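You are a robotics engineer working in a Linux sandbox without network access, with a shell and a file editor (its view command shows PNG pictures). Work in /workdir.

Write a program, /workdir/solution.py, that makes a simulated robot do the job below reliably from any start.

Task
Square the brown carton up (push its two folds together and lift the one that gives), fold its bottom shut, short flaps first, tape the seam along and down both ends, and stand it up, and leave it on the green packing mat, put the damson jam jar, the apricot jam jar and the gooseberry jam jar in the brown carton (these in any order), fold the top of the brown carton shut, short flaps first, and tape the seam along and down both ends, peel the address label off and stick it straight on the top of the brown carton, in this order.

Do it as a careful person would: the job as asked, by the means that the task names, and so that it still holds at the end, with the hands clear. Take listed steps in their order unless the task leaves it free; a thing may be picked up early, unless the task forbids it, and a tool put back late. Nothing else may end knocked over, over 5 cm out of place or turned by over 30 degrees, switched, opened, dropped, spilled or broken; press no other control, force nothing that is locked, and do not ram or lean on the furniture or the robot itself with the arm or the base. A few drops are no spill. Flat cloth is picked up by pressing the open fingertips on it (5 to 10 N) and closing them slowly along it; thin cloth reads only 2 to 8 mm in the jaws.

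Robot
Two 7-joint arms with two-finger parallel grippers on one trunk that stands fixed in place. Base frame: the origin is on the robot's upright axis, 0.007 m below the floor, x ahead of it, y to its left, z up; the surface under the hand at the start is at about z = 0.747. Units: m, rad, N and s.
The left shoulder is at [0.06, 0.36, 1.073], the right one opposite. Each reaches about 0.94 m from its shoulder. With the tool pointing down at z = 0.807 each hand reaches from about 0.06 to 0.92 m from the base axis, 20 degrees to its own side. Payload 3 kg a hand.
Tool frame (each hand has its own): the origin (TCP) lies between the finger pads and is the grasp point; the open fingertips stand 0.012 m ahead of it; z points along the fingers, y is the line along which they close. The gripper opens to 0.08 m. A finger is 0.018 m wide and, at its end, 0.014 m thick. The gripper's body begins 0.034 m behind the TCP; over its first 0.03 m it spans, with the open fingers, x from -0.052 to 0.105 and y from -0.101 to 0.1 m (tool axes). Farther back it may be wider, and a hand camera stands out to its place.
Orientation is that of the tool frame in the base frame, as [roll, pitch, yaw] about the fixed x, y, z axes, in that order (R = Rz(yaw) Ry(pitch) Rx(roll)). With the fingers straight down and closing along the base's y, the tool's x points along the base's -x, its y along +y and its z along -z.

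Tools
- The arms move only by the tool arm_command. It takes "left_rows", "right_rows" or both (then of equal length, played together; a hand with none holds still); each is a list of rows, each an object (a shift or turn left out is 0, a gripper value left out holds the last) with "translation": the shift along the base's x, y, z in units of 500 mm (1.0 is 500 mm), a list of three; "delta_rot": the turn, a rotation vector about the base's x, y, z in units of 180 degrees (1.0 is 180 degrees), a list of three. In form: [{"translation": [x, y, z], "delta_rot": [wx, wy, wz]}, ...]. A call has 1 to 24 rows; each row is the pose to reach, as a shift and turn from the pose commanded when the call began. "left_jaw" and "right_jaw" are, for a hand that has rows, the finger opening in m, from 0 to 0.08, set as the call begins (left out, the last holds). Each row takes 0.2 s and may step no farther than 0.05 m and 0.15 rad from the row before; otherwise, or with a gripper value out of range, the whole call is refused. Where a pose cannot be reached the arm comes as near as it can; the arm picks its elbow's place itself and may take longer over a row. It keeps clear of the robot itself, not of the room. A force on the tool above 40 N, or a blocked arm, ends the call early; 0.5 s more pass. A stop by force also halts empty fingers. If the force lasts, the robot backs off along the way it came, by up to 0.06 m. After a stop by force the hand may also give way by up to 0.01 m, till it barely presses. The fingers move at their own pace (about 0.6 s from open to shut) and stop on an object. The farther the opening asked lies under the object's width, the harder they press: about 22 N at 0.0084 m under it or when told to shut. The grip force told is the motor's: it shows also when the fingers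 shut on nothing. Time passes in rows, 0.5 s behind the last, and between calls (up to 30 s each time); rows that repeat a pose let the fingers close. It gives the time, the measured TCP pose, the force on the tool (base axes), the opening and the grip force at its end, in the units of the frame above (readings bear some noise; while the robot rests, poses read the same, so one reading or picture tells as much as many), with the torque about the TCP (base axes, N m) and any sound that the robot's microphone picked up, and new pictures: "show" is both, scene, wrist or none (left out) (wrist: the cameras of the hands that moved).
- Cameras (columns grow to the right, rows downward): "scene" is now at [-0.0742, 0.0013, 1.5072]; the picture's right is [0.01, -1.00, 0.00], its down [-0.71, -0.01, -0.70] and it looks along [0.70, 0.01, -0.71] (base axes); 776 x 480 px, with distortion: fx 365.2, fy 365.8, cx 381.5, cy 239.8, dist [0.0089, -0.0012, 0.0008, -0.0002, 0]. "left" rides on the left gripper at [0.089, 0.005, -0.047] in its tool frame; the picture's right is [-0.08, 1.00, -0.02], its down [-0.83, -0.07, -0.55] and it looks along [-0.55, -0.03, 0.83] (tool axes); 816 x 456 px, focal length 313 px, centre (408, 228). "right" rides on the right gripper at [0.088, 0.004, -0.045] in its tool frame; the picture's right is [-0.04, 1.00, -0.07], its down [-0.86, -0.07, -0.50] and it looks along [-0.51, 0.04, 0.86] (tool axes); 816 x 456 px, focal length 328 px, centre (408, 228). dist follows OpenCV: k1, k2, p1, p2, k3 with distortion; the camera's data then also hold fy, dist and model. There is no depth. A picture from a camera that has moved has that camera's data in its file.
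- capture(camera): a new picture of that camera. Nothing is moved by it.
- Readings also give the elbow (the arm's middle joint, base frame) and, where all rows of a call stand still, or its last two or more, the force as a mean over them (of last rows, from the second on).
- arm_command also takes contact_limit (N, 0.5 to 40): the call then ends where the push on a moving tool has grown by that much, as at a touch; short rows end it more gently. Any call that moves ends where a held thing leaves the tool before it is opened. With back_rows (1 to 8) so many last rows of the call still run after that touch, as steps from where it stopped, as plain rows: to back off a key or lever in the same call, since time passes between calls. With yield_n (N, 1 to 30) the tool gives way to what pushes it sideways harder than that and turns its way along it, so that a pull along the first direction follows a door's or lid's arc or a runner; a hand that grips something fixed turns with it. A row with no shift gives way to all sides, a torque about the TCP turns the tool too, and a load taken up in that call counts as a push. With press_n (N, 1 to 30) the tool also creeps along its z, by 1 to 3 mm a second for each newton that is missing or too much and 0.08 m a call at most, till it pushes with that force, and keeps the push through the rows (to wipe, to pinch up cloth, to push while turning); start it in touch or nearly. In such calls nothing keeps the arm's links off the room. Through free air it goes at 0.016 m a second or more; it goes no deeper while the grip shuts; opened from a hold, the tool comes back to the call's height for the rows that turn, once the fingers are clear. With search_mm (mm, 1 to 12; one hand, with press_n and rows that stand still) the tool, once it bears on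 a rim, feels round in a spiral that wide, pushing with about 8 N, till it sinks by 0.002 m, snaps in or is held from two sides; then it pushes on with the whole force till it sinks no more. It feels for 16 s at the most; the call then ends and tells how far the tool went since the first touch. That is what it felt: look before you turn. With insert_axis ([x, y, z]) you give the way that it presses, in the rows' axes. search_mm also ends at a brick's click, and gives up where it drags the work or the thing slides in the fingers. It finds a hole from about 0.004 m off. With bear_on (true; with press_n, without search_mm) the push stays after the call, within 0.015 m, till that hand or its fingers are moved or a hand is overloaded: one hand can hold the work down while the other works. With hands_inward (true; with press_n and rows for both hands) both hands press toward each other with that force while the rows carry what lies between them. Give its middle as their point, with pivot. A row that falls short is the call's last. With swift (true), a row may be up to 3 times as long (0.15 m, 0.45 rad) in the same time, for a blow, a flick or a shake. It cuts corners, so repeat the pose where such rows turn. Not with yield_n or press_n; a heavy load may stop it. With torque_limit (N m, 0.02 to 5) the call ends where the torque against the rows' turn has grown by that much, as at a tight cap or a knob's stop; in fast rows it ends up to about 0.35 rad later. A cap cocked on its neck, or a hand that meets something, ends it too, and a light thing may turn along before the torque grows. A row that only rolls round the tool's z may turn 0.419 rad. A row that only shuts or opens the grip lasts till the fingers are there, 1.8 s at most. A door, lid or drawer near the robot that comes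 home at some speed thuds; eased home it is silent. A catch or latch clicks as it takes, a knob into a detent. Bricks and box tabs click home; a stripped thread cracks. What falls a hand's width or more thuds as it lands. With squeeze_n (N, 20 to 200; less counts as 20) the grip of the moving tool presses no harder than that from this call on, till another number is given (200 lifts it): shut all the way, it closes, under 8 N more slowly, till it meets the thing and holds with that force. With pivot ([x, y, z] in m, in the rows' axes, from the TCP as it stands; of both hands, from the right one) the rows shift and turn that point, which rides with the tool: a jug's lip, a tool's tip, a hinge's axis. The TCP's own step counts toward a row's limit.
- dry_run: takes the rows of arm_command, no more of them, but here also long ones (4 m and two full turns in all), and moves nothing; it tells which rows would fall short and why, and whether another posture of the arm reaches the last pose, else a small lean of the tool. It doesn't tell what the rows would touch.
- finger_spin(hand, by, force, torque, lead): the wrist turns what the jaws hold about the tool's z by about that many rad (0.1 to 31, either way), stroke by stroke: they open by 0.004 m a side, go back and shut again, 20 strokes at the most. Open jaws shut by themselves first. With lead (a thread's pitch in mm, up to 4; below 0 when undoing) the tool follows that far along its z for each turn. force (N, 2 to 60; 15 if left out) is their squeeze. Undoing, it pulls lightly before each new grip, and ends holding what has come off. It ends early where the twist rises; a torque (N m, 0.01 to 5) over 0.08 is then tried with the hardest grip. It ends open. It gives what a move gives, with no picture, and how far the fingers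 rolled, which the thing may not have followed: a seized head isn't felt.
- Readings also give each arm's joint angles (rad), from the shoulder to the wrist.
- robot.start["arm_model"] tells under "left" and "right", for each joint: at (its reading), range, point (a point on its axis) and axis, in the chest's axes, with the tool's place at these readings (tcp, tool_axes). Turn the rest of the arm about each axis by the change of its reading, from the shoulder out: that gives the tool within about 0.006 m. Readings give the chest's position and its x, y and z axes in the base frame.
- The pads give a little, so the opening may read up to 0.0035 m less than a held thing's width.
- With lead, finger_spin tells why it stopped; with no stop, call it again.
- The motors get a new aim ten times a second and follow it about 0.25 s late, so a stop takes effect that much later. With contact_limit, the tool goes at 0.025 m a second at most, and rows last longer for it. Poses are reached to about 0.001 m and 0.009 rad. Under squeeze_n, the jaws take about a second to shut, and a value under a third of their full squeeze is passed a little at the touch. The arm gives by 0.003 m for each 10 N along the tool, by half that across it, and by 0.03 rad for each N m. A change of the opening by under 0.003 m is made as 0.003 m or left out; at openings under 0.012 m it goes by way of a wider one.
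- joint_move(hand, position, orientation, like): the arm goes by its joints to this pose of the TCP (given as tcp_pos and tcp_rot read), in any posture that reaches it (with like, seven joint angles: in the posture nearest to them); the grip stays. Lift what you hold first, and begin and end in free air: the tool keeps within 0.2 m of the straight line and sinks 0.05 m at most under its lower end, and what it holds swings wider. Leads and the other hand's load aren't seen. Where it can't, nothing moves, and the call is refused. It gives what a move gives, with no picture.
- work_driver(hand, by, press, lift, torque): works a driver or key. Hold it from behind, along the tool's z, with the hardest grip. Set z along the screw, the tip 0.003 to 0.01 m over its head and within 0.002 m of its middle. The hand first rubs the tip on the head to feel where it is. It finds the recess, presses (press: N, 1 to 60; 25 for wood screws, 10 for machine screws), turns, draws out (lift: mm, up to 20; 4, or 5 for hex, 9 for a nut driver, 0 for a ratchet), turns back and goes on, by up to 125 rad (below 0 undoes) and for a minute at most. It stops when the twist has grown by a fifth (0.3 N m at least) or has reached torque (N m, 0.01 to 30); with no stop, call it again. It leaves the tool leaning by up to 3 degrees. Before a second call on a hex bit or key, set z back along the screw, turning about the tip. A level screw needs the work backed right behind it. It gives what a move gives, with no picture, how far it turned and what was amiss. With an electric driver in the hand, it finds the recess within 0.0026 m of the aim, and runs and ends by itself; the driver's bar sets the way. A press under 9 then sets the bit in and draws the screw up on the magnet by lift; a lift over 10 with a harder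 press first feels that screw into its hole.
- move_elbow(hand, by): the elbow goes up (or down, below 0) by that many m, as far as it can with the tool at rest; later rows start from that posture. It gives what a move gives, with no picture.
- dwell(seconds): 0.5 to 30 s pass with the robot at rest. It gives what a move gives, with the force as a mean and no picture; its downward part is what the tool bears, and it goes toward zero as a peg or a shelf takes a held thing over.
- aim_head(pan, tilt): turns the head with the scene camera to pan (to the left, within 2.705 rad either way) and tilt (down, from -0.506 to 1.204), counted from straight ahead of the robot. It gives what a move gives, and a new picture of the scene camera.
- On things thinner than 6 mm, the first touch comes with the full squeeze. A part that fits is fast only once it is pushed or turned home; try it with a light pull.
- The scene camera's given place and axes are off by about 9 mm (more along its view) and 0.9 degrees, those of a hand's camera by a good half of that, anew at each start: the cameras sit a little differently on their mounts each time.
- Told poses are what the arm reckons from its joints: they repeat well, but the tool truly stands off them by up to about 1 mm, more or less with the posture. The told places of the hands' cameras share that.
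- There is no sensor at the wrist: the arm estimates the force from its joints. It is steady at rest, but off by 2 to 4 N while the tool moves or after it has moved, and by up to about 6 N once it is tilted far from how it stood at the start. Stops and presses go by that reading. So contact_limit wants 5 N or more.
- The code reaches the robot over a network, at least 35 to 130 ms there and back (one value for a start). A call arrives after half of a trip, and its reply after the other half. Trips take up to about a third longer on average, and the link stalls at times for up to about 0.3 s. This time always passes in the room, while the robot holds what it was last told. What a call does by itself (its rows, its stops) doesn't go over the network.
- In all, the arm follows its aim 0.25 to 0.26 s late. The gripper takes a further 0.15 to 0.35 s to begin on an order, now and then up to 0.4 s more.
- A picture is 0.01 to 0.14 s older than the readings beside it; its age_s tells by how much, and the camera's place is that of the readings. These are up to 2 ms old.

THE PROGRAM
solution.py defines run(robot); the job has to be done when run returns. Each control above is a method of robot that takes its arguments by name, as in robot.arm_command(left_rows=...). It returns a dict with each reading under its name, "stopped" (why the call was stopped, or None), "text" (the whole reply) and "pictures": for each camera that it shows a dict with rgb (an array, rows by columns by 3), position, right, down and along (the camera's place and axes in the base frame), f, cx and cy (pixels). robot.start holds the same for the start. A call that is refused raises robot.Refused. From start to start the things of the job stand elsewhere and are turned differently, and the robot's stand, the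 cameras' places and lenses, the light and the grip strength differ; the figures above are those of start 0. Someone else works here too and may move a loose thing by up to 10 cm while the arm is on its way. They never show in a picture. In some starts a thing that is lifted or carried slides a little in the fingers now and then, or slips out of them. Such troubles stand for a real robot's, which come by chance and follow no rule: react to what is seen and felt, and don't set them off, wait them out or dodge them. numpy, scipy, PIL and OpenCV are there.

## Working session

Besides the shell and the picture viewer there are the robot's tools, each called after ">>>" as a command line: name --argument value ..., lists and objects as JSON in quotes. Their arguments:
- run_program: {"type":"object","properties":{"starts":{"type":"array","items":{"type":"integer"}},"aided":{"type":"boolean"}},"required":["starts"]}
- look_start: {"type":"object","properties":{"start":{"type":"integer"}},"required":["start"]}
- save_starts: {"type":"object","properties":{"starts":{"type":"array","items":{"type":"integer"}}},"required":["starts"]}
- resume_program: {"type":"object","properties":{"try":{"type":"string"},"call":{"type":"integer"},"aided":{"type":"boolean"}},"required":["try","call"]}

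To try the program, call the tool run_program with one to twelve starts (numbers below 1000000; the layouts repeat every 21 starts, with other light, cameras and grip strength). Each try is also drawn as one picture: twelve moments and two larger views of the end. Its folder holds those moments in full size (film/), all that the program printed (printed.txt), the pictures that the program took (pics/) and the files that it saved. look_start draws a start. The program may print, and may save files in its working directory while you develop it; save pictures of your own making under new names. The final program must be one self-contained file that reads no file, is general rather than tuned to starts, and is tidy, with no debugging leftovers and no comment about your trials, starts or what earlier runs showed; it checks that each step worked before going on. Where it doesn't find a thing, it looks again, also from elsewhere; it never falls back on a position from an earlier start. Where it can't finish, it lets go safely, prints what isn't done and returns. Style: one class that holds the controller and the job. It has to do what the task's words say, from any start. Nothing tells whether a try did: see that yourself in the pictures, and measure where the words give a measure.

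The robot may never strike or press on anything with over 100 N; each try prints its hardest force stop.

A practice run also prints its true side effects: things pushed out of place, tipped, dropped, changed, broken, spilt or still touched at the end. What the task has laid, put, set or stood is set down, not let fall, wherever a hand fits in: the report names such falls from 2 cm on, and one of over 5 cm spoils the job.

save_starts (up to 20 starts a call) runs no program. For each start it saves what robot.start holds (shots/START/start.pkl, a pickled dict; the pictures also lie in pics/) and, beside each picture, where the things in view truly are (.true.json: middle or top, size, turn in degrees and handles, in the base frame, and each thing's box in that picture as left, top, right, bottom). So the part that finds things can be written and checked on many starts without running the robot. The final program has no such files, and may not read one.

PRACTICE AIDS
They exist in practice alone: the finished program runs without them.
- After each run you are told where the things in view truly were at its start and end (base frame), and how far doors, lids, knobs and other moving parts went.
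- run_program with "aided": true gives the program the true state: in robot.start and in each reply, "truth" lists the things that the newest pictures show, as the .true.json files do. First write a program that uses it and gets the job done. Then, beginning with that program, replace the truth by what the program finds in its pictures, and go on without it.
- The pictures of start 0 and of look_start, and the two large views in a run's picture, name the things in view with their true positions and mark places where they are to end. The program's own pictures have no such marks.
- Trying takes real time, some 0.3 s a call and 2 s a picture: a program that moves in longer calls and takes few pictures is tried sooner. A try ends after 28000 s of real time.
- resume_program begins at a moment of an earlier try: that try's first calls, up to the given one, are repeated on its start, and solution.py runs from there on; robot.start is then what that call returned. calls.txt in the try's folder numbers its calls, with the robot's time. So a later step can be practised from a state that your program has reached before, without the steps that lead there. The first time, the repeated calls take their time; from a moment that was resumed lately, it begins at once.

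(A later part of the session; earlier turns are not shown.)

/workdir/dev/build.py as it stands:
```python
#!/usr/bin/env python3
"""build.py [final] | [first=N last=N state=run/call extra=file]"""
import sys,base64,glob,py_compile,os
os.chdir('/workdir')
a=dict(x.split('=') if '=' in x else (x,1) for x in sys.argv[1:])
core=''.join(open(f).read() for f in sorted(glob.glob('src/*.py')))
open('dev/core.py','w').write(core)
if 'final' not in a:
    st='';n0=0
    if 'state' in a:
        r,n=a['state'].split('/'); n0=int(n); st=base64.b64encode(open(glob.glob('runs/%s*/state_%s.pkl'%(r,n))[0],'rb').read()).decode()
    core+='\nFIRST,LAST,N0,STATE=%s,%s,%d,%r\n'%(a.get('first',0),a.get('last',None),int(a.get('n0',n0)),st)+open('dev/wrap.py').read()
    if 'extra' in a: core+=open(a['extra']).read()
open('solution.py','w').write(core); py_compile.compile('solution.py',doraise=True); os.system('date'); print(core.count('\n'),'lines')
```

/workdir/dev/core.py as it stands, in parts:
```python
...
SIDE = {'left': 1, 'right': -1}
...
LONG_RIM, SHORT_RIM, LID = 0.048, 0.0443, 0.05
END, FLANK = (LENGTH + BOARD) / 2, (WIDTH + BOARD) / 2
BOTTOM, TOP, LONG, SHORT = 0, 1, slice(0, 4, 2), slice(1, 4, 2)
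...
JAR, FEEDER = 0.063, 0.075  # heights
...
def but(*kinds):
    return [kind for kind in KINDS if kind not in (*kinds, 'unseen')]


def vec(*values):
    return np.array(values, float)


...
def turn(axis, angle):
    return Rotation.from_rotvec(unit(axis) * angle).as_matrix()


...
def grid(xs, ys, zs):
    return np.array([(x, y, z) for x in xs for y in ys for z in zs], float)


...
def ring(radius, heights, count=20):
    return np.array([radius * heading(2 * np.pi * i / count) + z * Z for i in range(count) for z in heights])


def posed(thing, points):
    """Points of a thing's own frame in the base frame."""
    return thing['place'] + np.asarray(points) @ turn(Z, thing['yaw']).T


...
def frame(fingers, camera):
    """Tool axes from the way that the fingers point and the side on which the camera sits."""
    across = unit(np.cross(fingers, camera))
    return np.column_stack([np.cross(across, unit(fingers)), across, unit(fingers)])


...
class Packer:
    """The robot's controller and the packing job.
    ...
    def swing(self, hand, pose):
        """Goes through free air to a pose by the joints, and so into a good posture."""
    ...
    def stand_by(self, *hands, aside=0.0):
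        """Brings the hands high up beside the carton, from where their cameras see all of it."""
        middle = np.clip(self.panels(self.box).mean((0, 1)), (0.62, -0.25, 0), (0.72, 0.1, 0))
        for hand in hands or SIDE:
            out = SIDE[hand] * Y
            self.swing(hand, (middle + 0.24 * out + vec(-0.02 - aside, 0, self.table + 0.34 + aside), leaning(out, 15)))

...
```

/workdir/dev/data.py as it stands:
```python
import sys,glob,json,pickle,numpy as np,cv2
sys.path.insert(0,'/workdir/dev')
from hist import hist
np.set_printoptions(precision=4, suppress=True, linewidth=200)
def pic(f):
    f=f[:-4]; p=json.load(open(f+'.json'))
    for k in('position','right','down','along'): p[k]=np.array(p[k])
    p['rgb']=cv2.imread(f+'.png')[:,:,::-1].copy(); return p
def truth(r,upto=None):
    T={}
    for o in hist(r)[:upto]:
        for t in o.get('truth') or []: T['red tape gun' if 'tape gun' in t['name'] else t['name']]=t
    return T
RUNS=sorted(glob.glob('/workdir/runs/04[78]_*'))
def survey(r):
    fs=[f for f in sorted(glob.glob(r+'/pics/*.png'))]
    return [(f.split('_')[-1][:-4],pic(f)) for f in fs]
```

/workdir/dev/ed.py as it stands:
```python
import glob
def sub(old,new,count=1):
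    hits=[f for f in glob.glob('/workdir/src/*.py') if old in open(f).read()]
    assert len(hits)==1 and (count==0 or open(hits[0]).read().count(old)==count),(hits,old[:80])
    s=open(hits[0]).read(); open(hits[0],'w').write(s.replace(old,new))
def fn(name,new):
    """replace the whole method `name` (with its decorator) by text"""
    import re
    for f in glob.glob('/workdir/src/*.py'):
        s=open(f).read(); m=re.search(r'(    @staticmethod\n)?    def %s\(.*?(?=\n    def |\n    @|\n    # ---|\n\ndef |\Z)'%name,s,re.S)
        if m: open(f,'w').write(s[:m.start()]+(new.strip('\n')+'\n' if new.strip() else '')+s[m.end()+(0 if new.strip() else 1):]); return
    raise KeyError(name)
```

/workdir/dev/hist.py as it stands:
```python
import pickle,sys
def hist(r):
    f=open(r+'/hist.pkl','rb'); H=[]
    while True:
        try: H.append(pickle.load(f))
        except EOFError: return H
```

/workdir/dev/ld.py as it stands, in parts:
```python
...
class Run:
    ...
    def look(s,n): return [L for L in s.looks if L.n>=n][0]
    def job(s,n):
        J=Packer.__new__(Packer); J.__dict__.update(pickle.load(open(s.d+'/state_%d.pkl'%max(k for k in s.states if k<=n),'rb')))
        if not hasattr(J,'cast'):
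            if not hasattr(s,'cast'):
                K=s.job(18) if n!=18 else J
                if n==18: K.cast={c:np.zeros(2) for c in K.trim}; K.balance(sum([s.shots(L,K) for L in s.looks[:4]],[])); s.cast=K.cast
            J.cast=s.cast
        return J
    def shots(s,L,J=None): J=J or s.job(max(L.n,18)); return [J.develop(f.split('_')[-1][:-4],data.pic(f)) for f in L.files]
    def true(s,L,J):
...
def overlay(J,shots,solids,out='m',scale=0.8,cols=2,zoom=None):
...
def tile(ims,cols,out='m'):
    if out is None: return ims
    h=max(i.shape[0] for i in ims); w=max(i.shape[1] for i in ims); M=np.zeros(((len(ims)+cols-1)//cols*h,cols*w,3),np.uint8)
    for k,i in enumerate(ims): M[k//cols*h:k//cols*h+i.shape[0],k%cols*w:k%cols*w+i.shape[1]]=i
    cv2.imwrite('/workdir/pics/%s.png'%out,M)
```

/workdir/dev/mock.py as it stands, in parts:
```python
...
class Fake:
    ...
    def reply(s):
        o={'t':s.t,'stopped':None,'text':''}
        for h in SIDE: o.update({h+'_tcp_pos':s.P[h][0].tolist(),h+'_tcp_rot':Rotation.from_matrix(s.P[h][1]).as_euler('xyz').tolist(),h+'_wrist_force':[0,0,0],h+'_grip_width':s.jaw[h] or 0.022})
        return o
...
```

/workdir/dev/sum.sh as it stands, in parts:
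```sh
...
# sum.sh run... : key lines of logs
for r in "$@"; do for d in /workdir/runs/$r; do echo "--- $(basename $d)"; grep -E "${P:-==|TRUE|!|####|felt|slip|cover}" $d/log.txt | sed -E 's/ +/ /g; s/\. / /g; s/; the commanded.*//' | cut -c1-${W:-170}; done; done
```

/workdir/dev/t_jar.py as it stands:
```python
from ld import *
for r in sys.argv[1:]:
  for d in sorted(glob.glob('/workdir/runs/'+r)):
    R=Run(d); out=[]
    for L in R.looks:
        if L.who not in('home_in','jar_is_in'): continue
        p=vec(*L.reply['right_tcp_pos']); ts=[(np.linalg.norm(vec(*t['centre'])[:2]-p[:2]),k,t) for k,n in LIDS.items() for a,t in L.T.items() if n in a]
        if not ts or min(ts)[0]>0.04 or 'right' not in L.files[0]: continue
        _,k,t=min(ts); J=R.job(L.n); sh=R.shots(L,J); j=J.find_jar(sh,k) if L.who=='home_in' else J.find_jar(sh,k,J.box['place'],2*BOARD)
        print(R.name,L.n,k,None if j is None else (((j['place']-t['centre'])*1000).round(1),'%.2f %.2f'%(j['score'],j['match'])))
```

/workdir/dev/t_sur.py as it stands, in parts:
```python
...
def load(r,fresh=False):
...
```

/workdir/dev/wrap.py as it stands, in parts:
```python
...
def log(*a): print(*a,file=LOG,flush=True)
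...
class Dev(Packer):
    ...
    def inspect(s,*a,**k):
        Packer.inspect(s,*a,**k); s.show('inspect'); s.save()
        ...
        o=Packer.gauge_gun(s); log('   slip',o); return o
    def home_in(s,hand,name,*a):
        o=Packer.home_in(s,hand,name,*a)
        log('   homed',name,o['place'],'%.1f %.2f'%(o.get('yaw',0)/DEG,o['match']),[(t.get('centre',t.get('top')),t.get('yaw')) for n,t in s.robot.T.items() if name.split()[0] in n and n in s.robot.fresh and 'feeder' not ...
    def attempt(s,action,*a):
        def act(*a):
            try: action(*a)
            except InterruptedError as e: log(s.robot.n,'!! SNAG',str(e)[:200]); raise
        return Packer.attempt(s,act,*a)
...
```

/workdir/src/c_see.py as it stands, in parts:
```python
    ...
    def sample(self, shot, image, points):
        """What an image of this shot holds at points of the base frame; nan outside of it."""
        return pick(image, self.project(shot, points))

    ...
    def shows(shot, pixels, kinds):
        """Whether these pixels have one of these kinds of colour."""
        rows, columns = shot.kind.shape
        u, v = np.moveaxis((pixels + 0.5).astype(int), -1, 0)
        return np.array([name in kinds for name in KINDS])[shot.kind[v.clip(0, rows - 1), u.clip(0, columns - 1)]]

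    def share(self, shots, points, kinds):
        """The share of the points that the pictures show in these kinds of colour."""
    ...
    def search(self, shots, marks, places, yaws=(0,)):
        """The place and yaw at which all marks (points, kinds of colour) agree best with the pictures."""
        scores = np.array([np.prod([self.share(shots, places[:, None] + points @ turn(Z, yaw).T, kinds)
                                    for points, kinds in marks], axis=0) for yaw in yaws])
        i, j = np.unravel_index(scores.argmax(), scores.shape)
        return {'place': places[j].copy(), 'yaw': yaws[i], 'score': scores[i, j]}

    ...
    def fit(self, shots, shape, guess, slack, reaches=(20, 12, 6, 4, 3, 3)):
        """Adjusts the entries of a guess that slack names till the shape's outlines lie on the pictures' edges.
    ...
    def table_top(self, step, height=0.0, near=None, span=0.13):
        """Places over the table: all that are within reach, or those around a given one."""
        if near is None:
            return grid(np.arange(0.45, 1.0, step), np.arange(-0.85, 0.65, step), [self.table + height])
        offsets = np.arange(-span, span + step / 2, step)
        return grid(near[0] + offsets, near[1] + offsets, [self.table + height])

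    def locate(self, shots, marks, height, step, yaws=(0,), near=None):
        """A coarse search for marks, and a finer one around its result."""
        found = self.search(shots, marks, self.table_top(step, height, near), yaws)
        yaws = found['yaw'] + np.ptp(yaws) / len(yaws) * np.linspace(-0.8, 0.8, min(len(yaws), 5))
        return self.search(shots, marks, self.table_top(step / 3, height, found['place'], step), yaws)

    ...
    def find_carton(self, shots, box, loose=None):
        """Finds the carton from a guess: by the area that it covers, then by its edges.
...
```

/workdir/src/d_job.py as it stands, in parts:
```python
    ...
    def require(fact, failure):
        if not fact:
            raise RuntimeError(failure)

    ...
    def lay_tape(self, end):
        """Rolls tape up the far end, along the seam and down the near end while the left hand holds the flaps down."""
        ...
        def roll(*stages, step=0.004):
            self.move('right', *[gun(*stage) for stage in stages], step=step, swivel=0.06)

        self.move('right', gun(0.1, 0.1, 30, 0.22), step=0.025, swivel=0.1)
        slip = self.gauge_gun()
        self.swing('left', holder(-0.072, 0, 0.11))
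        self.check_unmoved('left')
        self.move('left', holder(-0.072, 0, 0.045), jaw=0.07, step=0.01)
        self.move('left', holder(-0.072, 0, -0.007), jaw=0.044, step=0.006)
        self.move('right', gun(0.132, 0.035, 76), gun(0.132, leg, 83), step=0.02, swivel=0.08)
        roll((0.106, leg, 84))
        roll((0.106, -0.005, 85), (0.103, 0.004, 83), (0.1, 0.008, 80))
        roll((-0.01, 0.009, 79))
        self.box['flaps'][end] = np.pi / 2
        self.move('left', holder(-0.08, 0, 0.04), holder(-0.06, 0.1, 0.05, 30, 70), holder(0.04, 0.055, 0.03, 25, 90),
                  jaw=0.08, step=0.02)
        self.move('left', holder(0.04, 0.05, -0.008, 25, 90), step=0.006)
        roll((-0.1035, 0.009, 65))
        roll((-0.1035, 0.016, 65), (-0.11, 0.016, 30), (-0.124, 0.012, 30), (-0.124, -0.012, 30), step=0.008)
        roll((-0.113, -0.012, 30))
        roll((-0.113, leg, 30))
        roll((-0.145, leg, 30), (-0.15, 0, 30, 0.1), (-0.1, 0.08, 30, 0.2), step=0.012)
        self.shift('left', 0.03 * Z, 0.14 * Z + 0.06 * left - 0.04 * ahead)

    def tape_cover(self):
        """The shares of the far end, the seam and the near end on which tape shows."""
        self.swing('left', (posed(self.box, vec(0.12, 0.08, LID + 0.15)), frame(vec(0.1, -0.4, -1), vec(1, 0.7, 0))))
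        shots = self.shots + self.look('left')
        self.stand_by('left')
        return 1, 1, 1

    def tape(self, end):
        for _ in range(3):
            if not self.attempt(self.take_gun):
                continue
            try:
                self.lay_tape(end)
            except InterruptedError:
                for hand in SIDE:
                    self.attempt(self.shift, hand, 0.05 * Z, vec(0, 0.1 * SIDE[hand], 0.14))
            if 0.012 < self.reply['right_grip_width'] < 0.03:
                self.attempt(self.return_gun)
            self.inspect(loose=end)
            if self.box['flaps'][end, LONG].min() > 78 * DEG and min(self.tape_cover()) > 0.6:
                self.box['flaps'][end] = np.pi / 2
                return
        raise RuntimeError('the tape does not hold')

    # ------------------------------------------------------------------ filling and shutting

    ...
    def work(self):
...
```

```bash
cd /workdir/dev && export OMP_NUM_THREADS=1 OPENBLAS_NUM_THREADS=1 && cat > _a.py <<'E'
from t_sur import *
J,sh,T=load('/workdir/runs/050_start14')
kind='orange'
marks = [(np.vstack([ring(0.016, [0], 8), 0 * Z]), [kind]), (ring(0.036, [0], 12), but(kind, 'red','white'))]
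f=J.locate(sh,marks,JAR,0.01); print(f)
c=vec(0.66,-0.336,J.table+JAR)
print([J.share(sh,c+p,k) for p,k in marks],[J.share(sh,f['place']+p,k) for p,k in marks])
overlay(J,sh,[c+ring(0.0215,[0]),f['place']+ring(0.0215,[0])],scale=0.55,cols=3)
E
python _a.py
```

```text
{'place': array([ 0.89 , -0.503,  0.811]), 'yaw': np.float64(0.0), 'score': np.float64(0.3143516958554886)}
[np.float64(0.3921568627450981), np.float64(0.7208588957055214)] [np.float64(0.37861915367483295), np.float64(0.8302583025830258)]
```

View /workdir/pics/m.png

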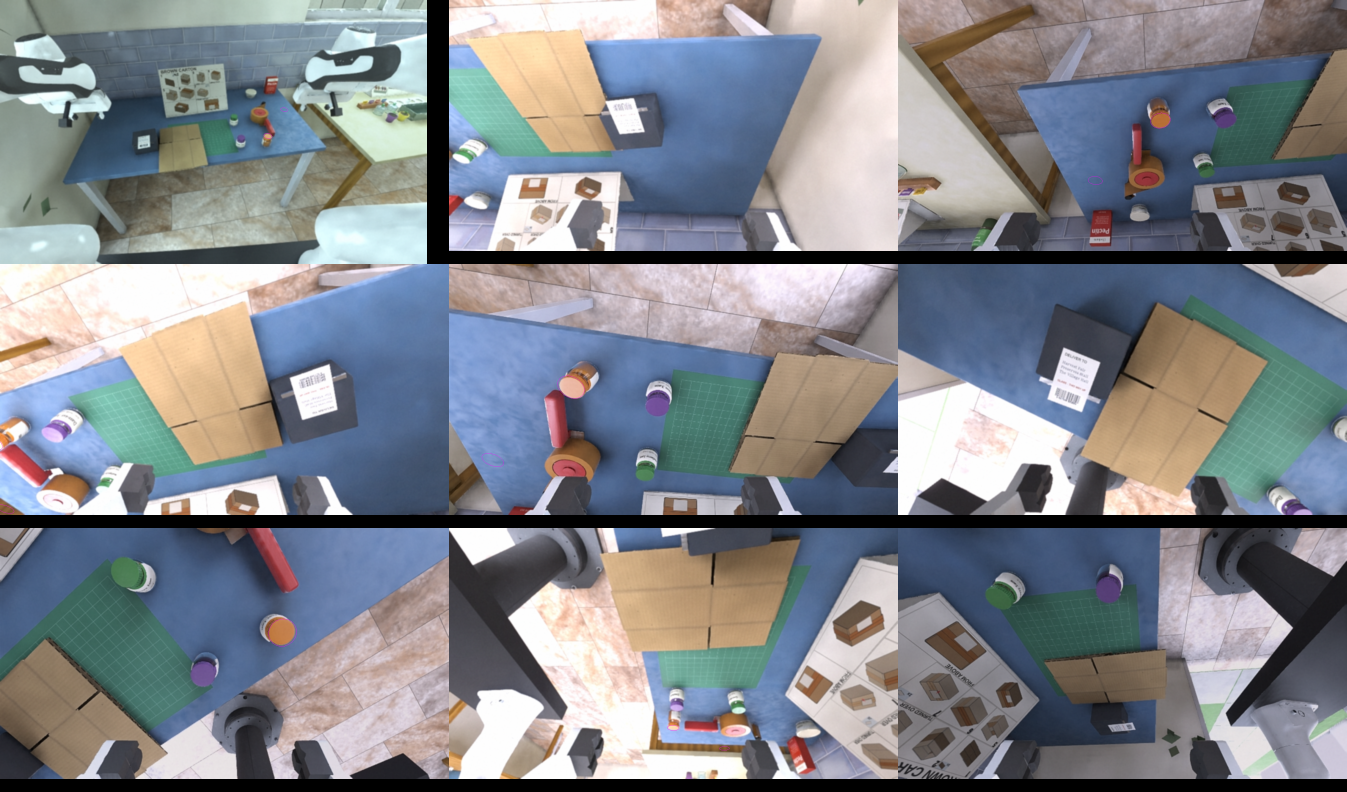

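```bash
cd /workdir/dev && export OMP_NUM_THREADS=1 OPENBLAS_NUM_THREADS=1 && python - <<'E'
from ed import *
fn('locate','''
    def locate(self, shots, marks, height, step, yaws=(0,), near=None, avoid=()):
        """A coarse search for marks, and a finer one around its result."""
        places = self.table_top(step, height, near)
        for thing in avoid:
            places = places[np.linalg.norm(places - thing['place'], axis=1) > 0.05]
        found = self.search(shots, marks, places, yaws)
        yaws = found['yaw'] + np.ptp(yaws) / len(yaws) * np.linspace(-0.8, 0.8, min(len(yaws), 5))
        return self.search(shots, marks, self.table_top(step / 3, height, found['place'], step), yaws)
''')
fn('find_jar','''
    def find_jar(self, shots, kind, near=None, floor=0.0):
        """The middle of the top of the lid of this colour."""
        def lid(jar):
            return [([jar['place'] + ring(0.0215, (0, -jar['skirt']))], (kind,))]

        top = np.vstack([ring(0.016, [0], 8), 0 * Z])
        marks = [(top, [kind]), (top, but('table')), (ring(0.036, [0], 12), but(kind, 'red', 'white'))]
        slack, likely = dict(place=vec(0.01, 0.01, 0.002), skirt=0.01), []
        for _ in range(3):
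            found = self.locate(shots, marks, floor + JAR, 0.01, near=near, avoid=likely)
            likely.append(self.fit(shots, lid, {**found, 'skirt': 0.013}, slack, (8, 5, 3, 3, 2)))
        jar = max(likely, key=lambda jar: jar['match'] ** 2 * jar['score'])
        return jar if jar['match'] > 0.25 and jar['score'] > 0.15 else None
''')
E
time python t_sur.py; python t_jar.py '049*' '050*'
```

```text
047_start42 | p [0 0] 0.46 0.80 | o [-1  1] 0.55 0.72 | l [0 0] 0.53 0.68
047_start43 | p [ 0 -1] 0.61 0.72 | o [0 0] 0.67 0.76 | l [-3  0] 0.42 0.55
047_start44 | p [ 0 -1] 0.76 0.69 | o [0 0] 0.47 0.64 | l [-2  0] 0.49 0.75
047_start45 | p [-1 -1] 0.75 0.70 | o [ 0 -1] 0.39 0.70 | l [ 1 -1] 0.55 0.73
047_start46 | p [0 0] 0.70 0.73 | o [1 0] 0.46 0.61 | l [0 0] 0.52 0.70
047_start47 | p [-1  0] 0.56 0.66 | o [-1 -1] 0.52 0.72 | l [0 0] 0.69 0.70
047_start48 | p [ 1 -1] 0.54 0.75 | o [0 0] 0.57 0.66 | l [ 0 -1] 0.43 0.62
047_start49 | p [ 0 -1] 0.69 0.75 | o [0 0] 0.60 0.70 | l [-2 -1] 0.45 0.41
047_start50 | p [-3  0] 0.47 0.65 | o [-2  0] 0.67 0.68 | l [-1 -1] 0.44 0.69
047_start51 | p [0 0] 0.57 0.77 | o [-1 -1] 0.66 0.74 | l [ 0 -1] 0.61 0.68
047_start52 | p [-1 -1] 0.74 0.77 | o [-1 -1] 0.60 0.71 | l [-2 -1] 0.56 0.53
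048_start53 | p [0 1] 0.64 0.62 | o [0 0] 0.55 0.73 | l [-1  0] 0.54 0.62
048_start54 | p [-1  0] 0.75 0.67 | o [-1  0] 0.52 0.62 | l [-3  0] 0.57 0.59
048_start55 | p [0 0] 0.67 0.67 | o [-1  0] 0.73 0.76 | l [ 0 -1] 0.67 0.68
048_start56 | p [0 0] 0.80 0.79 | o [1 2] 0.45 0.61 | l [ 0 -1] 0.43 0.59
048_start57 | p [ 0 -1] 0.66 0.80 | o [0 0] 0.43 0.67 | l [-1 -1] 0.48 0.71
048_start58 | p [0 0] 0.45 0.75 | o [ 0 -1] 0.48 0.67 | l [1 0] 0.29 0.46
048_start59 | p [0 1] 0.66 0.73 | o [0 1] 0.50 0.66 | l [-1  0] 0.41 0.51
048_start60 | p [ 0 -1] 0.78 0.75 | o [1 0] 0.61 0.74 | l [1 1] 0.54 0.63
048_start61 | p [-1  0] 0.52 0.67 | o [-1  0] 0.48 0.68 | l [-1  0] 0.44 0.60
048_start62 | p [ 0 -1] 0.49 0.73 | o [1 0] 0.46 0.68 | l [ 1 -1] 0.45 0.72
049_start0 | p [0 0] 0.38 0.64 | o [-1  1] 0.47 0.61 | l [-1 -1] 0.59 0.70
049_start20 | p [-1  0] 0.58 0.73 | o [ 0 -1] 0.61 0.72 | l [0 0] 0.59 0.78
049_start8 | p [-3  0] 0.40 0.68 | o [-1  0] 0.64 0.65 | l [1 0] 0.47 0.63
050_start0 | p [0 0] 0.38 0.64 | o [-1  1] 0.48 0.62 | l [ 0 -1] 0.59 0.70
050_start14 | p [ 1 -1] 0.68 0.72 | o [3 1] 0.28 0.42 | l [1 0] 0.43 0.60
050_start20 | p [-1  0] 0.58 0.63 | o [ 0 -1] 0.60 0.75 | l [ 0 -1] 0.59 0.75
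050_start8 | p [-3  0] 0.44 0.67 | o [-1  0] 0.64 0.66 | l [ 1 -1] 0.48 0.64
049_start0 23 orange (array([ 1.1,  0.6, 28.8]), '0.79 0.77')
049_start0 51 orange (array([ 1.3,  0.5, 28.9]), '0.79 0.75')
049_start0 79 orange (array([ 1.2,  0.4, 28.8]), '0.79 0.77')
049_start0 107 orange (array([ 1.3,  0.6, 28.7]), '0.79 0.78')
049_start0 135 orange (array([ 1.2,  0.5, 28.8]), '0.79 0.74')
049_start20 23 purple (array([-2.9, -0.3, 33.1]), '0.76 0.84')
049_start20 36 orange (array([-2.5, -0.1, 33. ]), '0.79 0.69')
049_start20 42 orange (array([-2.2,  0. , 33. ]), '0.72 0.73')
049_start20 70 orange (array([-2.2, -0.2, 32.9]), '0.76 0.68')
049_start20 98 orange (array([-2.3,  0. , 32.8]), '0.79 0.69')
049_start20 104 orange (array([-2.4,  0.2, 32.9]), '0.72 0.73')
049_start20 117 lime (array([-3.1, -0.6, 33.4]), '0.74 0.76')
049_start8 23 orange (array([-3.5, -0.3, 34.5]), '0.79 0.78')
049_start8 36 lime (array([-3. , -0.2, 34.3]), '0.65 0.88')
049_start8 49 purple (array([ 2.4, -0. , 34.1]), '0.54 0.82')
049_start8 61 purple (array([ 2.6,  0.4, 34.2]), '0.54 0.81')
050_start0 23 orange (array([ 1. ,  0.4, 29.1]), '0.79 0.76')
050_start0 36 purple (array([ 1.4,  0.7, 29.1]), '0.79 0.89')
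050_start0 50 lime (array([ 1.2, -0.5, 29.2]), '0.83 0.83')
050_start14 59 purple (array([-0.3,  1. , 30.6]), '0.76 0.72')
050_start14 72 lime (array([-0.4,  0.3, 27.7]), '0.43 0.62')
050_start20 23 purple (array([-2.9, -0.7, 32. ]), '0.76 0.84')
050_start20 36 orange (array([-2.1, -0.3, 32.2]), '0.79 0.69')
050_start20 49 lime (array([-3.1, -0.5, 33. ]), '0.74 0.71')
050_start8 23 orange (array([-3.4, -0.3, 33.7]), '0.79 0.77')
050_start8 36 lime (array([-3.2,  0. , 33.7]), '0.65 0.84')
050_start8 49 purple (array([ 2.4,  0.1, 33.4]), '0.54 0.85')
real	0m53.942s
user	1m41.626s
sys	0m2.208s
```

```bash
cd /workdir; for s in 0 8 20; do echo "-- $s"; grep -E "roll<|lay_tape|slip" runs/050_start$s/log.txt | head -16 | sed -E 's/ +/ /g' | cut -c1-200; done; cd dev; python - <<'E'
from ld import *
R=Run('050_start0'); print([(L.n,L.who) for L in R.looks]); print(R.states)
L=R.look(254); print(L.T.keys())
for k,t in L.T.items():
    if 'tape' in k: print(t)
E
```

```text
-- 0
218 t347 lay_tape<tape:1064 R[ 0.648 -0.282 1.134] F[ 0 0 -3] w0.0220 
 slip [ 0.001 -0. 0.026]
222 t352 swing<lay_tape:249 L[ 0.603 -0.062 1.04 ] F[1 2 2] w0.0800 
226 t356 lay_tape<tape:1068 L[ 0.603 -0.063 0.976] F[1 2 2] w0.0701 
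227 t358 lay_tape<tape:1069 L[ 0.603 -0.064 0.931] F[ 0 0 15] w0.0434 
228 t362 lay_tape<tape:1070 R[ 0.82 -0.056 1.038] F[-2 0 -6] w0.0220 
229 t364 roll<lay_tape:1062 R[ 0.799 -0.059 1.037] F[ 4 0 -4] w0.0223 
230 t369 roll<lay_tape:1062 R[ 0.779 -0.058 1.107] F[ 0 0 -2] w0.0220 ! heard: rip 
231 t375 roll<lay_tape:1062 R[ 0.685 -0.061 1.108] F[0 0 3] w0.0220 ! heard: rip, rip, rip 
232 t377 roll<lay_tape:1062 R[ 0.665 -0.062 1.108] F[-1 0 3] w0.0220 ! heard: rip 
233 t380 lay_tape<tape:1075 L[ 0.715 -0.006 0.96 ] F[-3 3 1] w0.0800 
234 t382 lay_tape<tape:1077 L[ 0.715 -0.013 0.93 ] F[-3 4 15] w0.0800 
235 t388 roll<lay_tape:1062 R[ 0.572 -0.065 1.105] F[0 0 5] w0.0220 ! heard: rip, rip, rip, rip 
236 t391 roll<lay_tape:1062 R[ 0.528 -0.066 1.101] F[-1 1 -4] w0.0220 ! heard: rip 
237 t396 roll<lay_tape:1062 R[ 0.415 -0.07 1.023] F[-2 1 -4] w0.0220 
238 t397 roll<lay_tape:1062 R[ 0.424 -0.069 1.022] F[-7 1 -2] w0.0220 ! heard: rip 
-- 8
225 t332 lay_tape<tape:1064 R[ 0.643 -0.284 1.119] F[ 0 0 -6] w0.0221 
 slip [0. 0. 0.026]
229 t337 swing<lay_tape:249 L[ 0.598 -0.065 1.024] F[1 0 2] w0.0800 
233 t340 lay_tape<tape:1068 L[ 0.598 -0.064 0.96 ] F[-1 0 0] w0.0701 
234 t343 lay_tape<tape:1069 L[ 0.598 -0.066 0.914] F[-2 -1 13] w0.0433 
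235 t347 lay_tape<tape:1070 R[ 0.815 -0.058 1.02 ] F[ 1 -1 -6] w0.0221 
236 t349 roll<lay_tape:1062 R[ 0.794 -0.059 1.021] F[ 5 0 -6] w0.0221 
237 t354 roll<lay_tape:1062 R[ 0.774 -0.059 1.09 ] F[ 2 0 -4] w0.0221 ! heard: rip, rip 
238 t359 roll<lay_tape:1062 R[ 0.68 -0.063 1.091] F[ 3 -1 1] w0.0221 ! heard: rip, rip, rip 
239 t360 roll<lay_tape:1062 R[ 0.661 -0.064 1.091] F[3 1 3] w0.0221 ! heard: rip 
240 t364 lay_tape<tape:1075 L[ 0.709 -0.008 0.945] F[-3 3 0] w0.0800 
241 t366 lay_tape<tape:1077 L[ 0.71 -0.014 0.914] F[-3 4 14] w0.0800 
242 t371 roll<lay_tape:1062 R[ 0.567 -0.067 1.088] F[2 0 5] w0.0221 ! heard: rip, rip, rip, rip 
243 t374 roll<lay_tape:1062 R[ 0.523 -0.068 1.084] F[ 1 -1 -7] w0.0221 ! heard: rip 
244 t379 roll<lay_tape:1062 R[ 0.41 -0.071 1.007] F[ 1 -1 -7] w0.0221 
245 t380 roll<lay_tape:1062 R[ 0.42 -0.071 1.007] F[-5 -1 -5] w0.0221 ! heard: rip 
-- 20
199 t321 lay_tape<tape:1064 R[ 0.648 -0.277 1.134] F[-2 1 -4] w0.0220 
 slip [ 0.002 -0.001 0.028]
203 t326 swing<lay_tape:249 L[ 0.603 -0.058 1.04 ] F[0 2 0] w0.0799 
207 t330 lay_tape<tape:1068 L[ 0.603 -0.057 0.976] F[ 0 -1 2] w0.0698 
208 t332 lay_tape<tape:1069 L[ 0.603 -0.059 0.929] F[ 0 0 12] w0.0436 
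209 t337 lay_tape<tape:1070 R[ 0.82 -0.05 1.038] F[-1 2 -2] w0.0220 
210 t339 roll<lay_tape:1062 R[ 0.798 -0.051 1.038] F[ 2 1 -3] w0.0220 
211 t344 roll<lay_tape:1062 R[ 0.779 -0.051 1.108] F[-1 1 0] w0.0220 ! heard: rip 
212 t349 roll<lay_tape:1062 R[ 0.685 -0.055 1.108] F[2 0 1] w0.0220 ! heard: rip, rip, rip 
213 t351 roll<lay_tape:1062 R[ 0.665 -0.056 1.109] F[1 2 1] w0.0220 ! heard: rip 
214 t354 lay_tape<tape:1075 L[ 0.715 -0.001 0.96 ] F[-1 3 0] w0.0799 
215 t356 lay_tape<tape:1077 L[ 0.715 -0.006 0.929] F[-2 3 14] w0.0796 
216 t362 roll<lay_tape:1062 R[ 0.571 -0.059 1.105] F[0 1 6] w0.0220 
217 t365 roll<lay_tape:1062 R[ 0.527 -0.06 1.102] F[-3 2 1] w0.0220 ! heard: snap, rip 
218 t370 roll<lay_tape:1062 R[ 0.414 -0.065 1.023] F[-2 1 -2] w0.0220 
219 t371 roll<lay_tape:1062 R[ 0.424 -0.064 1.023] F[-8 1 -1] w0.0220 ! heard: rip 
[(6, 'tour'), (10, 'tour'), (14, 'tour'), (18, 'tour'), (23, 'home_in'), (36, 'home_in'), (50, 'home_in'), (65, 'inspect'), (70, 'check_unmoved'), (85, 'inspect'), (90, 'check_unmoved'), (120, 'inspect'), (125, 'check_unmoved'), (137, 'inspect'), (144, 'check_unmoved'), (155, 'inspect'), (159, 'check_unmoved'), (171, 'inspect'), (176, 'check_unmoved'), (187, 'inspect'), (192, 'home_in'), (206, 'home_in'), (212, 'home_in'), (221, 'gauge_gun'), (225, 'check_unmoved'), (254, 'inspect'), (259, 'home_in'), (268, 'gauge_gun'), (272, 'check_unmoved'), (301, 'inspect')]
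[0, 18, 65, 85, 120, 137, 155, 171, 187, 254, 301]
dict_keys(['brown carton', 'damson jam jar', 'brown carton inside', 'apricot jam jar', 'gooseberry jam jar', 'address label', 'brown carton back bottom flap', 'brown carton front bottom flap', 'brown carton back wall', 'brown carton right bottom flap', 'brown carton left bottom flap', 'brown carton right wall', 'brown carton left wall', 'brown carton front top flap', 'brown carton back top flap', 'label feeder'])
```

```bash
cd /workdir/dev && python - <<'E'
from ld import *
ims=[]
for r in ('050_start0','050_start8','050_start20'):
    R=Run(r); Ls=[L for L in R.looks if L.who=='inspect']; g=[L.n for L in R.looks if L.who=='gauge_gun'][0]
    L=[L for L in Ls if L.n>g][0]; J=R.job(L.n); sh=R.shots(L,J); print(r,L.n,R.true(L,J))
    ims+=overlay(J,sh,[],out=None,scale=1.5,zoom=(J.box['place']+0.03*Z,300,220))
tile(ims,3)
E
cat /workdir/runs/050_start0/*.txt | grep -v "^[0-9]" | head -20; ls /workdir/runs/050_start0
```

```text
050_start0 254 {'stance': 'inverted', 'place': array([ 0.677, -0.062,  0.866]), 'yaw': np.float64(0.03682497389913615), 'angle': 1.546361717266976, 'flaps': array([[1.578, 1.592, 1.576, 1.583],
       [0.002,   nan, 0.028,   nan]])}
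050_start8 261 {'stance': 'inverted', 'place': array([ 0.672, -0.063,  0.849]), 'yaw': np.float64(0.03787896149191254), 'angle': 1.551597705022959, 'flaps': array([[ 1.578,  1.602,  1.578,  1.593],
       [-0.009,    nan,  0.028,    nan]])}
050_start20 235 {'stance': 'inverted', 'place': array([ 0.676, -0.056,  0.865]), 'yaw': np.float64(0.03927023578730639), 'angle': 1.5446163880149817, 'flaps': array([[1.578, 1.595, 1.58 , 1.637],
       [  nan,   nan, 0.035,   nan]])}
   TRUE err [ 0.3 -0.2 -0.5] rpy [ 0.1  0.  -9.3] ang 2.0 [ 0.  0.  0. -0. nan nan  0. -0.]
    mat [ 0.712 -0.044  0.747] -4.8 0.60
    gun [ 0.865 -0.44   0.747] -12.6 0.77
    label [0.779 0.289 0.822] 5.0 0.87
    bay [ 0.67  -0.004  0.747] 0.0 0.00
    bench [ 0.668 -0.061  0.747] 0.0 0.00
    jars [array([ 0.518, -0.104,  0.809]), array([ 0.552, -0.33 ,  0.809]), array([ 0.77 , -0.298,  0.809])] spots [array([ 0.511, -0.649,  0.747]), array([ 0.59 , -0.656,  0.747]), array([ 0.67 , -0.662,  0.747])]
   homed apricot jar [ 0.554 -0.331  0.808] 0.0 0.76 [([0.553, -0.331, 0.779], 151.0)]
   homed damson jar [ 0.519 -0.103  0.808] 0.0 0.89 [([0.518, -0.104, 0.779], 65.0)]
   homed gooseberry jar [ 0.772 -0.298  0.808] 0.0 0.83 [([0.771, -0.297, 0.779], -94.0)]
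   TRUE err [ 0.4 -0.1 -0.5] rpy [ 0.1 -0.  -9.3] ang 2.0 [ 0.  0. nan -0. nan nan nan -0.]
   TRUE err [ 0.1  0.  -0.5] rpy [ 0.1 -0.   0.8] ang 2.0 [ 0.  0.  0. -0.  0.  0.  0. -0.]
   felt {'right': np.float64(0.747), 'left': np.float64(0.7471)} true [0.713, -0.044, 0.747]
   TRUE err [0.  0.  0.1] rpy [0.2 0.  0.8] ang 91.6 [nan  0.  0. -0. nan  0.  0. -0.]
   TRUE err [ 0.2 -0.2 -0. ] rpy [-0.   0.  90.1] ang 84.5 [ 0.  0. -0. -0.  0.  0. nan  0.]
   TRUE err [ 0.  -0.4 -0. ] rpy [ 0.   0.  89.5] ang 89.1 [ 0. 91. -0. 90.  1.  0. nan  0.]
   TRUE err [-0.2  0.1  0.1] rpy [-0.  -0.   2.2] ang 88.9 [ 0. 91. -0. 90.  1. nan  0. nan]
   TRUE err [0.1 0.2 0.1] rpy [ 0. -0.  2.] ang 88.5 [53. 91. 53. 90.  1. nan  0. nan]
   homed tape gun [ 0.864 -0.44   0.747] -12.5 0.60 [([0.828, -0.441, 0.776], -13.0)]
   homed tape gun [ 0.811 -0.453  0.747] -2.0 0.62 [([0.776, -0.461, 0.776], -2.0)]
calls.txt
film
film.png
hist.pkl
log.txt
pics
printed.txt
solution.py
state_0.pkl
state_120.pkl
state_137.pkl
state_155.pkl
state_171.pkl
state_18.pkl
state_187.pkl
state_254.pkl
state_301.pkl
state_65.pkl
state_85.pkl
```

View /workdir/pics/m.png

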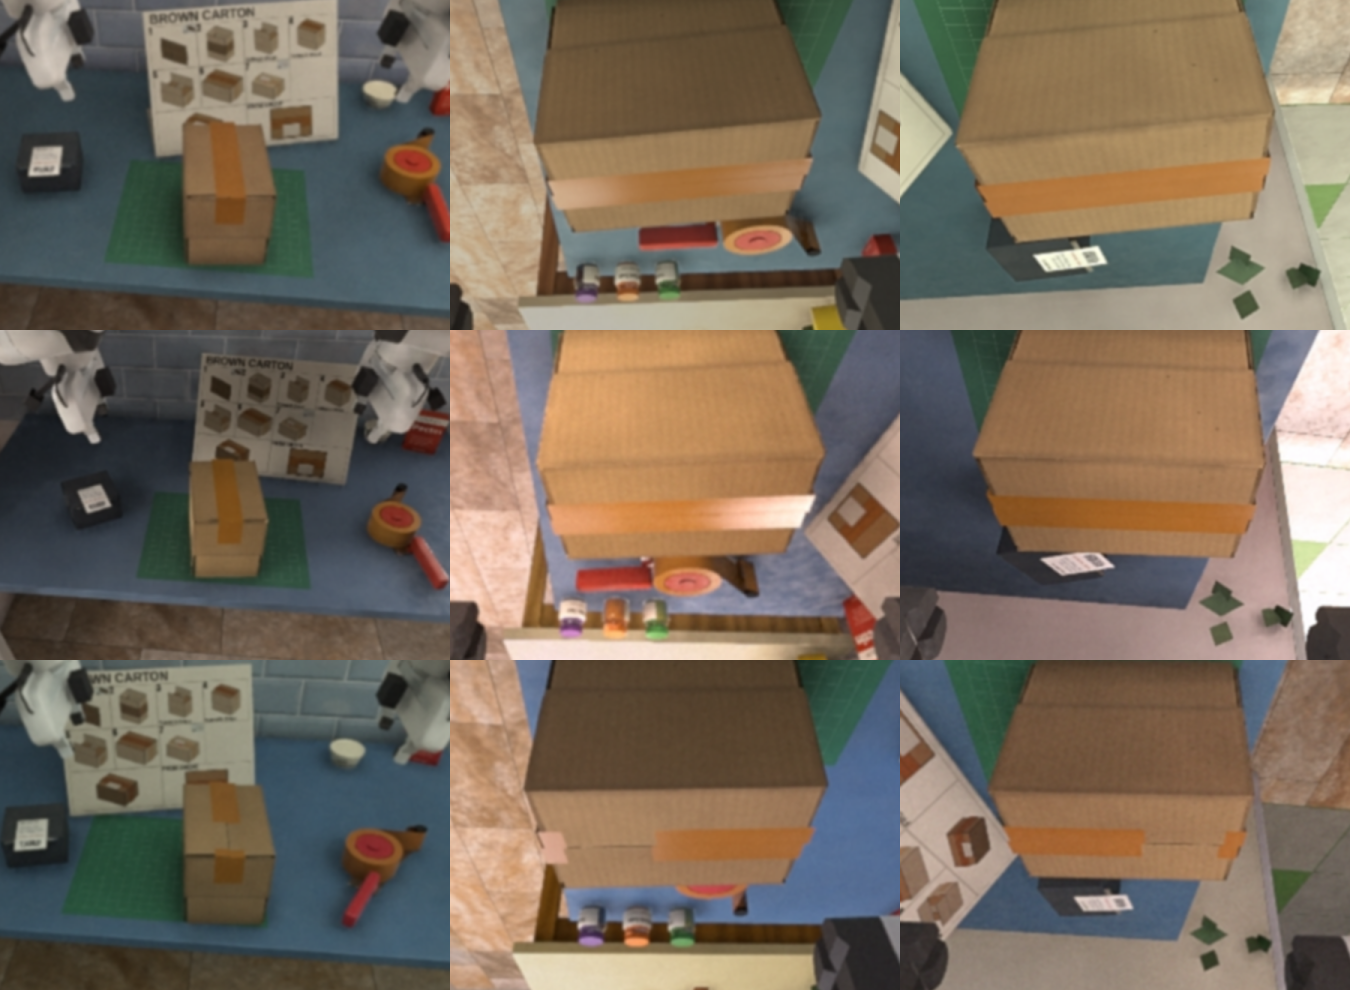

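```bash
cd /workdir/dev && python - <<'E'
from ed import *
fn('tape_cover','''
    def tape_tint(self, shots, normal, points):
        """How much more orange than the card to either side these points of one of the carton's faces are."""
        strips = posed(self.box, points[:, None] + grid([0], (-0.047, -0.011, 0.011, 0.047), [0]))
        tints = [self.sample(shot, shot.hue, strips).sum(-1) @ vec(-0.5, 0.5, 0.5, -0.5) for shot in shots
                 if (shot.place - strips[0, 0]) @ turn(Z, self.box['yaw']) @ normal > 0.03]
        return np.nan_to_num(tints).max(0)

    def tape_cover(self):
        """The least of the shares of the far end, the seam and the near end on which tape shows."""
        self.swing('right', (posed(self.box, vec(0.14, -0.16, LID + 0.08)), frame(vec(0.35, 0.15, -1), vec(1, -0.8, 0))))
        shots = self.shots + self.look('right')
        self.stand_by('right')
        leg = LID - vec(0.01, 0.027, 0.043)
        faces = ((X, grid([END], [0], leg)), (Z, grid(np.linspace(-0.093, 0.093, 11), [0], [LID])),
                 (-X, grid([-END], [0], leg)))
        return min((self.tape_tint(shots, *face) > 0.13).mean() for face in faces)
''')
fn('tape','''
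    def tape(self, end):
        cover = 0
        for _ in range(3):
            self.require(any(self.attempt(self.take_gun) for _ in range(4)), 'the tape gun cannot be held')
            try:
                self.lay_tape(end)
            except InterruptedError:
                for hand in SIDE:
                    self.attempt(self.shift, hand, 0.05 * Z, vec(0, 0.1 * SIDE[hand], 0.14))
            if 0.012 < self.reply['right_grip_width'] < 0.03:
                self.attempt(self.return_gun)
            self.inspect()
            cover = self.tape_cover()
            if cover > 0.95:
                return
        self.require(cover > 0.6, 'the tape does not hold')
''')
sub("(0.103, 0.004, 83), (0.1, 0.008, 80))","(0.103, 0.003, 83), (0.1, 0.007, 80))")
sub("roll((-0.01, 0.009, 79))","roll((-0.01, 0.007, 79))")
sub("roll((-0.1035, 0.009, 65))","roll((-0.01, 0.0055, 79), (-0.1035, 0.0085, 65))")
s=open('wrap.py').read()
s=s.replace("    def home_in(","    def tape_tint(s,*a):\n        o=Packer.tape_tint(s,*a); log('   cover',o.round(2)); return o\n    def home_in(")
open('wrap.py','w').write(s)
E
python - <<'E'
from ld import *
for r in ('050_start0','050_start8','050_start20'):
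    R=Run(r); Ls=[L for L in R.looks if L.who=='inspect']; g=[L.n for L in R.looks if L.who=='gauge_gun'][0]
    for L in [L for L in Ls if L.n>g]:
        J=R.job(L.n); sh=R.shots(L,J); J.box['flaps'][0]=np.pi/2; J.box=J.find_carton(sh,J.box); t=R.true(L,J)
        leg = LID - vec(0.01, 0.027, 0.043,0.05,0.06)
        print(r,L.n,(J.box['place']-t['place'])*1000,J.box['match'],J.tape_tint(sh,Z, grid(np.linspace(-0.093, 0.093, 11), [0], [LID])).round(2),J.tape_tint(sh,-X,grid([-END],[0],leg)).round(2))
E
cat > x1.py <<'E'

def custom(d):
    d.box['flaps'][BOTTOM]=np.pi/2; d.inspect(); log(d.tape_cover()); d.work()
E
python build.py first=4 state=050_start0/254 extra=dev/x1.py
```

```text
050_start0 254 [-0.111  0.67   0.073] 0.7661016949152543 [0.59 0.59 0.58 0.57 0.61 0.58 0.59 0.56 0.55 0.54 0.66] [0.74 0.71 0.72 0.72 0.5 ]
050_start0 301 [-0.197  0.413  0.029] 0.7913793103448276 [0.62 0.58 0.57 0.57 0.57 0.58 0.58 0.56 0.54 0.55 0.66] [0.79 0.72 0.71 0.72 0.49]
050_start8 261 [0.342 0.027 0.845] 0.7661870503597122 [0.83 0.82 0.83 0.81 0.79 0.77 0.78 0.77 0.76 0.75 0.71] [0.81 0.78 0.74 0.75 0.47]
050_start8 308 [ 0.149 -0.155  0.845] 0.7741935483870968 [0.81 0.82 0.83 0.82 0.8  0.79 0.77 0.78 0.75 0.78 0.73] [0.78 0.76 0.76 0.74 0.44]
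050_start8 355 [ 0.297 -0.122  0.845] 0.7769784172661871 [0.83 0.82 0.81 0.8  0.8  0.77 0.77 0.77 0.74 0.75 0.7 ] [0.77 0.76 0.74 0.74 0.43]
050_start20 235 [ 0.746 -0.307  0.774] 0.7482758620689656 [0.56 0.   0.   0.   0.21 0.56 0.56 0.62 0.58 0.55 0.54] [0.75 0.75 0.75 0.75 0.44]
050_start20 282 [ 0.073 -0.575  0.905] 0.7521514629948365 [0.55 0.01 0.   0.   0.22 0.58 0.54 0.61 0.59 0.54 0.55] [0.78 0.74 0.73 0.75 0.45]
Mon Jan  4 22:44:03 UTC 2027
1402 lines
```

```bash
cd /workdir && for s in 20 0; do echo "-- $s"; grep -E "roll<|lay_tape<tape:1077" runs/050_start$s/log.txt | sed -E 's/ +/ /g' | cut -c1-200 | tail -n +9; done
```

```text
-- 20
219 t371 roll<lay_tape:1062 R[ 0.424 -0.064 1.023] F[-8 1 -1] w0.0220 ! heard: rip 
220 t374 roll<lay_tape:1062 R[ 0.424 -0.064 0.975] F[-6 3 -1] w0.0223 ! heard: rip 
221 t379 roll<lay_tape:1062 R[ 0.441 -0.257 1.108] F[-2 3 -3] w0.0223 ! heard: snap 
222 t380 roll<lay_tape:1062 R[ 0.445 -0.264 1.114] F[-2 1 -3] w0.0223 
257 t441 roll<lay_tape:1062 R[ 0.799 -0.052 1.038] F[ 2 2 -4] w0.0223 
258 t446 roll<lay_tape:1062 R[ 0.778 -0.052 1.107] F[1 2 0] w0.0220 ! heard: rip 
259 t451 roll<lay_tape:1062 R[ 0.685 -0.056 1.108] F[-1 2 4] w0.0220 ! heard: rip, rip, rip 
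260 t453 roll<lay_tape:1062 R[ 0.665 -0.057 1.108] F[0 0 3] w0.0220 ! heard: rip 
262 t459 lay_tape<tape:1077 L[ 0.715 -0.007 0.929] F[-2 2 13] w0.0796 
263 t464 roll<lay_tape:1062 R[ 0.571 -0.061 1.106] F[1 1 6] w0.0220 
264 t467 roll<lay_tape:1062 R[ 0.528 -0.062 1.101] F[-3 4 -1] w0.0220 ! heard: snap, rip 
265 t472 roll<lay_tape:1062 R[ 0.414 -0.067 1.023] F[-2 2 -3] w0.0220 
266 t473 roll<lay_tape:1062 R[ 0.424 -0.066 1.023] F[-9 2 -1] w0.0220 ! heard: rip 
267 t476 roll<lay_tape:1062 R[ 0.425 -0.066 0.975] F[-6 1 -2] w0.0220 ! heard: rip 
268 t481 roll<lay_tape:1062 R[ 0.441 -0.257 1.108] F[-3 1 -4] w0.0220 ! heard: snap 
269 t482 roll<lay_tape:1062 R[ 0.446 -0.266 1.115] F[-3 2 -4] w0.0220 
-- 0
238 t397 roll<lay_tape:1062 R[ 0.424 -0.069 1.022] F[-7 1 -2] w0.0220 ! heard: rip 
239 t400 roll<lay_tape:1062 R[ 0.425 -0.069 0.974] F[-5 0 -4] w0.0223 ! heard: rip 
240 t405 roll<lay_tape:1062 R[ 0.441 -0.261 1.108] F[-1 -1 -3] w0.0223 ! heard: snap 
241 t406 roll<lay_tape:1062 R[ 0.445 -0.269 1.114] F[-3 -2 -4] w0.0223 
276 t467 roll<lay_tape:1062 R[ 0.799 -0.058 1.037] F[ 3 1 -3] w0.0223 
277 t472 roll<lay_tape:1062 R[ 0.78 -0.058 1.107] F[ 2 1 -2] w0.0220 ! heard: rip, rip, rip 
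278 t478 roll<lay_tape:1062 R[ 0.686 -0.06 1.108] F[1 1 2] w0.0220 ! heard: rip, rip, rip 
279 t479 roll<lay_tape:1062 R[ 0.666 -0.061 1.108] F[1 1 3] w0.0220 ! heard: rip 
281 t485 lay_tape<tape:1077 L[ 0.715 -0.012 0.93 ] F[-3 3 15] w0.0797 
282 t490 roll<lay_tape:1062 R[ 0.572 -0.065 1.105] F[1 0 7] w0.0220 ! heard: rip, rip, rip, rip 
283 t493 roll<lay_tape:1062 R[ 0.528 -0.066 1.101] F[-1 0 -3] w0.0220 ! heard: rip 
284 t498 roll<lay_tape:1062 R[ 0.415 -0.069 1.023] F[-2 1 -3] w0.0220 
285 t499 roll<lay_tape:1062 R[ 0.425 -0.069 1.023] F[-8 1 -2] w0.0220 ! heard: rip 
286 t502 roll<lay_tape:1062 R[ 0.425 -0.069 0.975] F[-4 0 -3] w0.0223 ! heard: rip, rip 
287 t508 roll<lay_tape:1062 R[ 0.441 -0.261 1.108] F[-1 0 -4] w0.0223 ! heard: snap 
288 t509 roll<lay_tape:1062 R[ 0.446 -0.269 1.114] F[-2 -1 -4] w0.0223 
```

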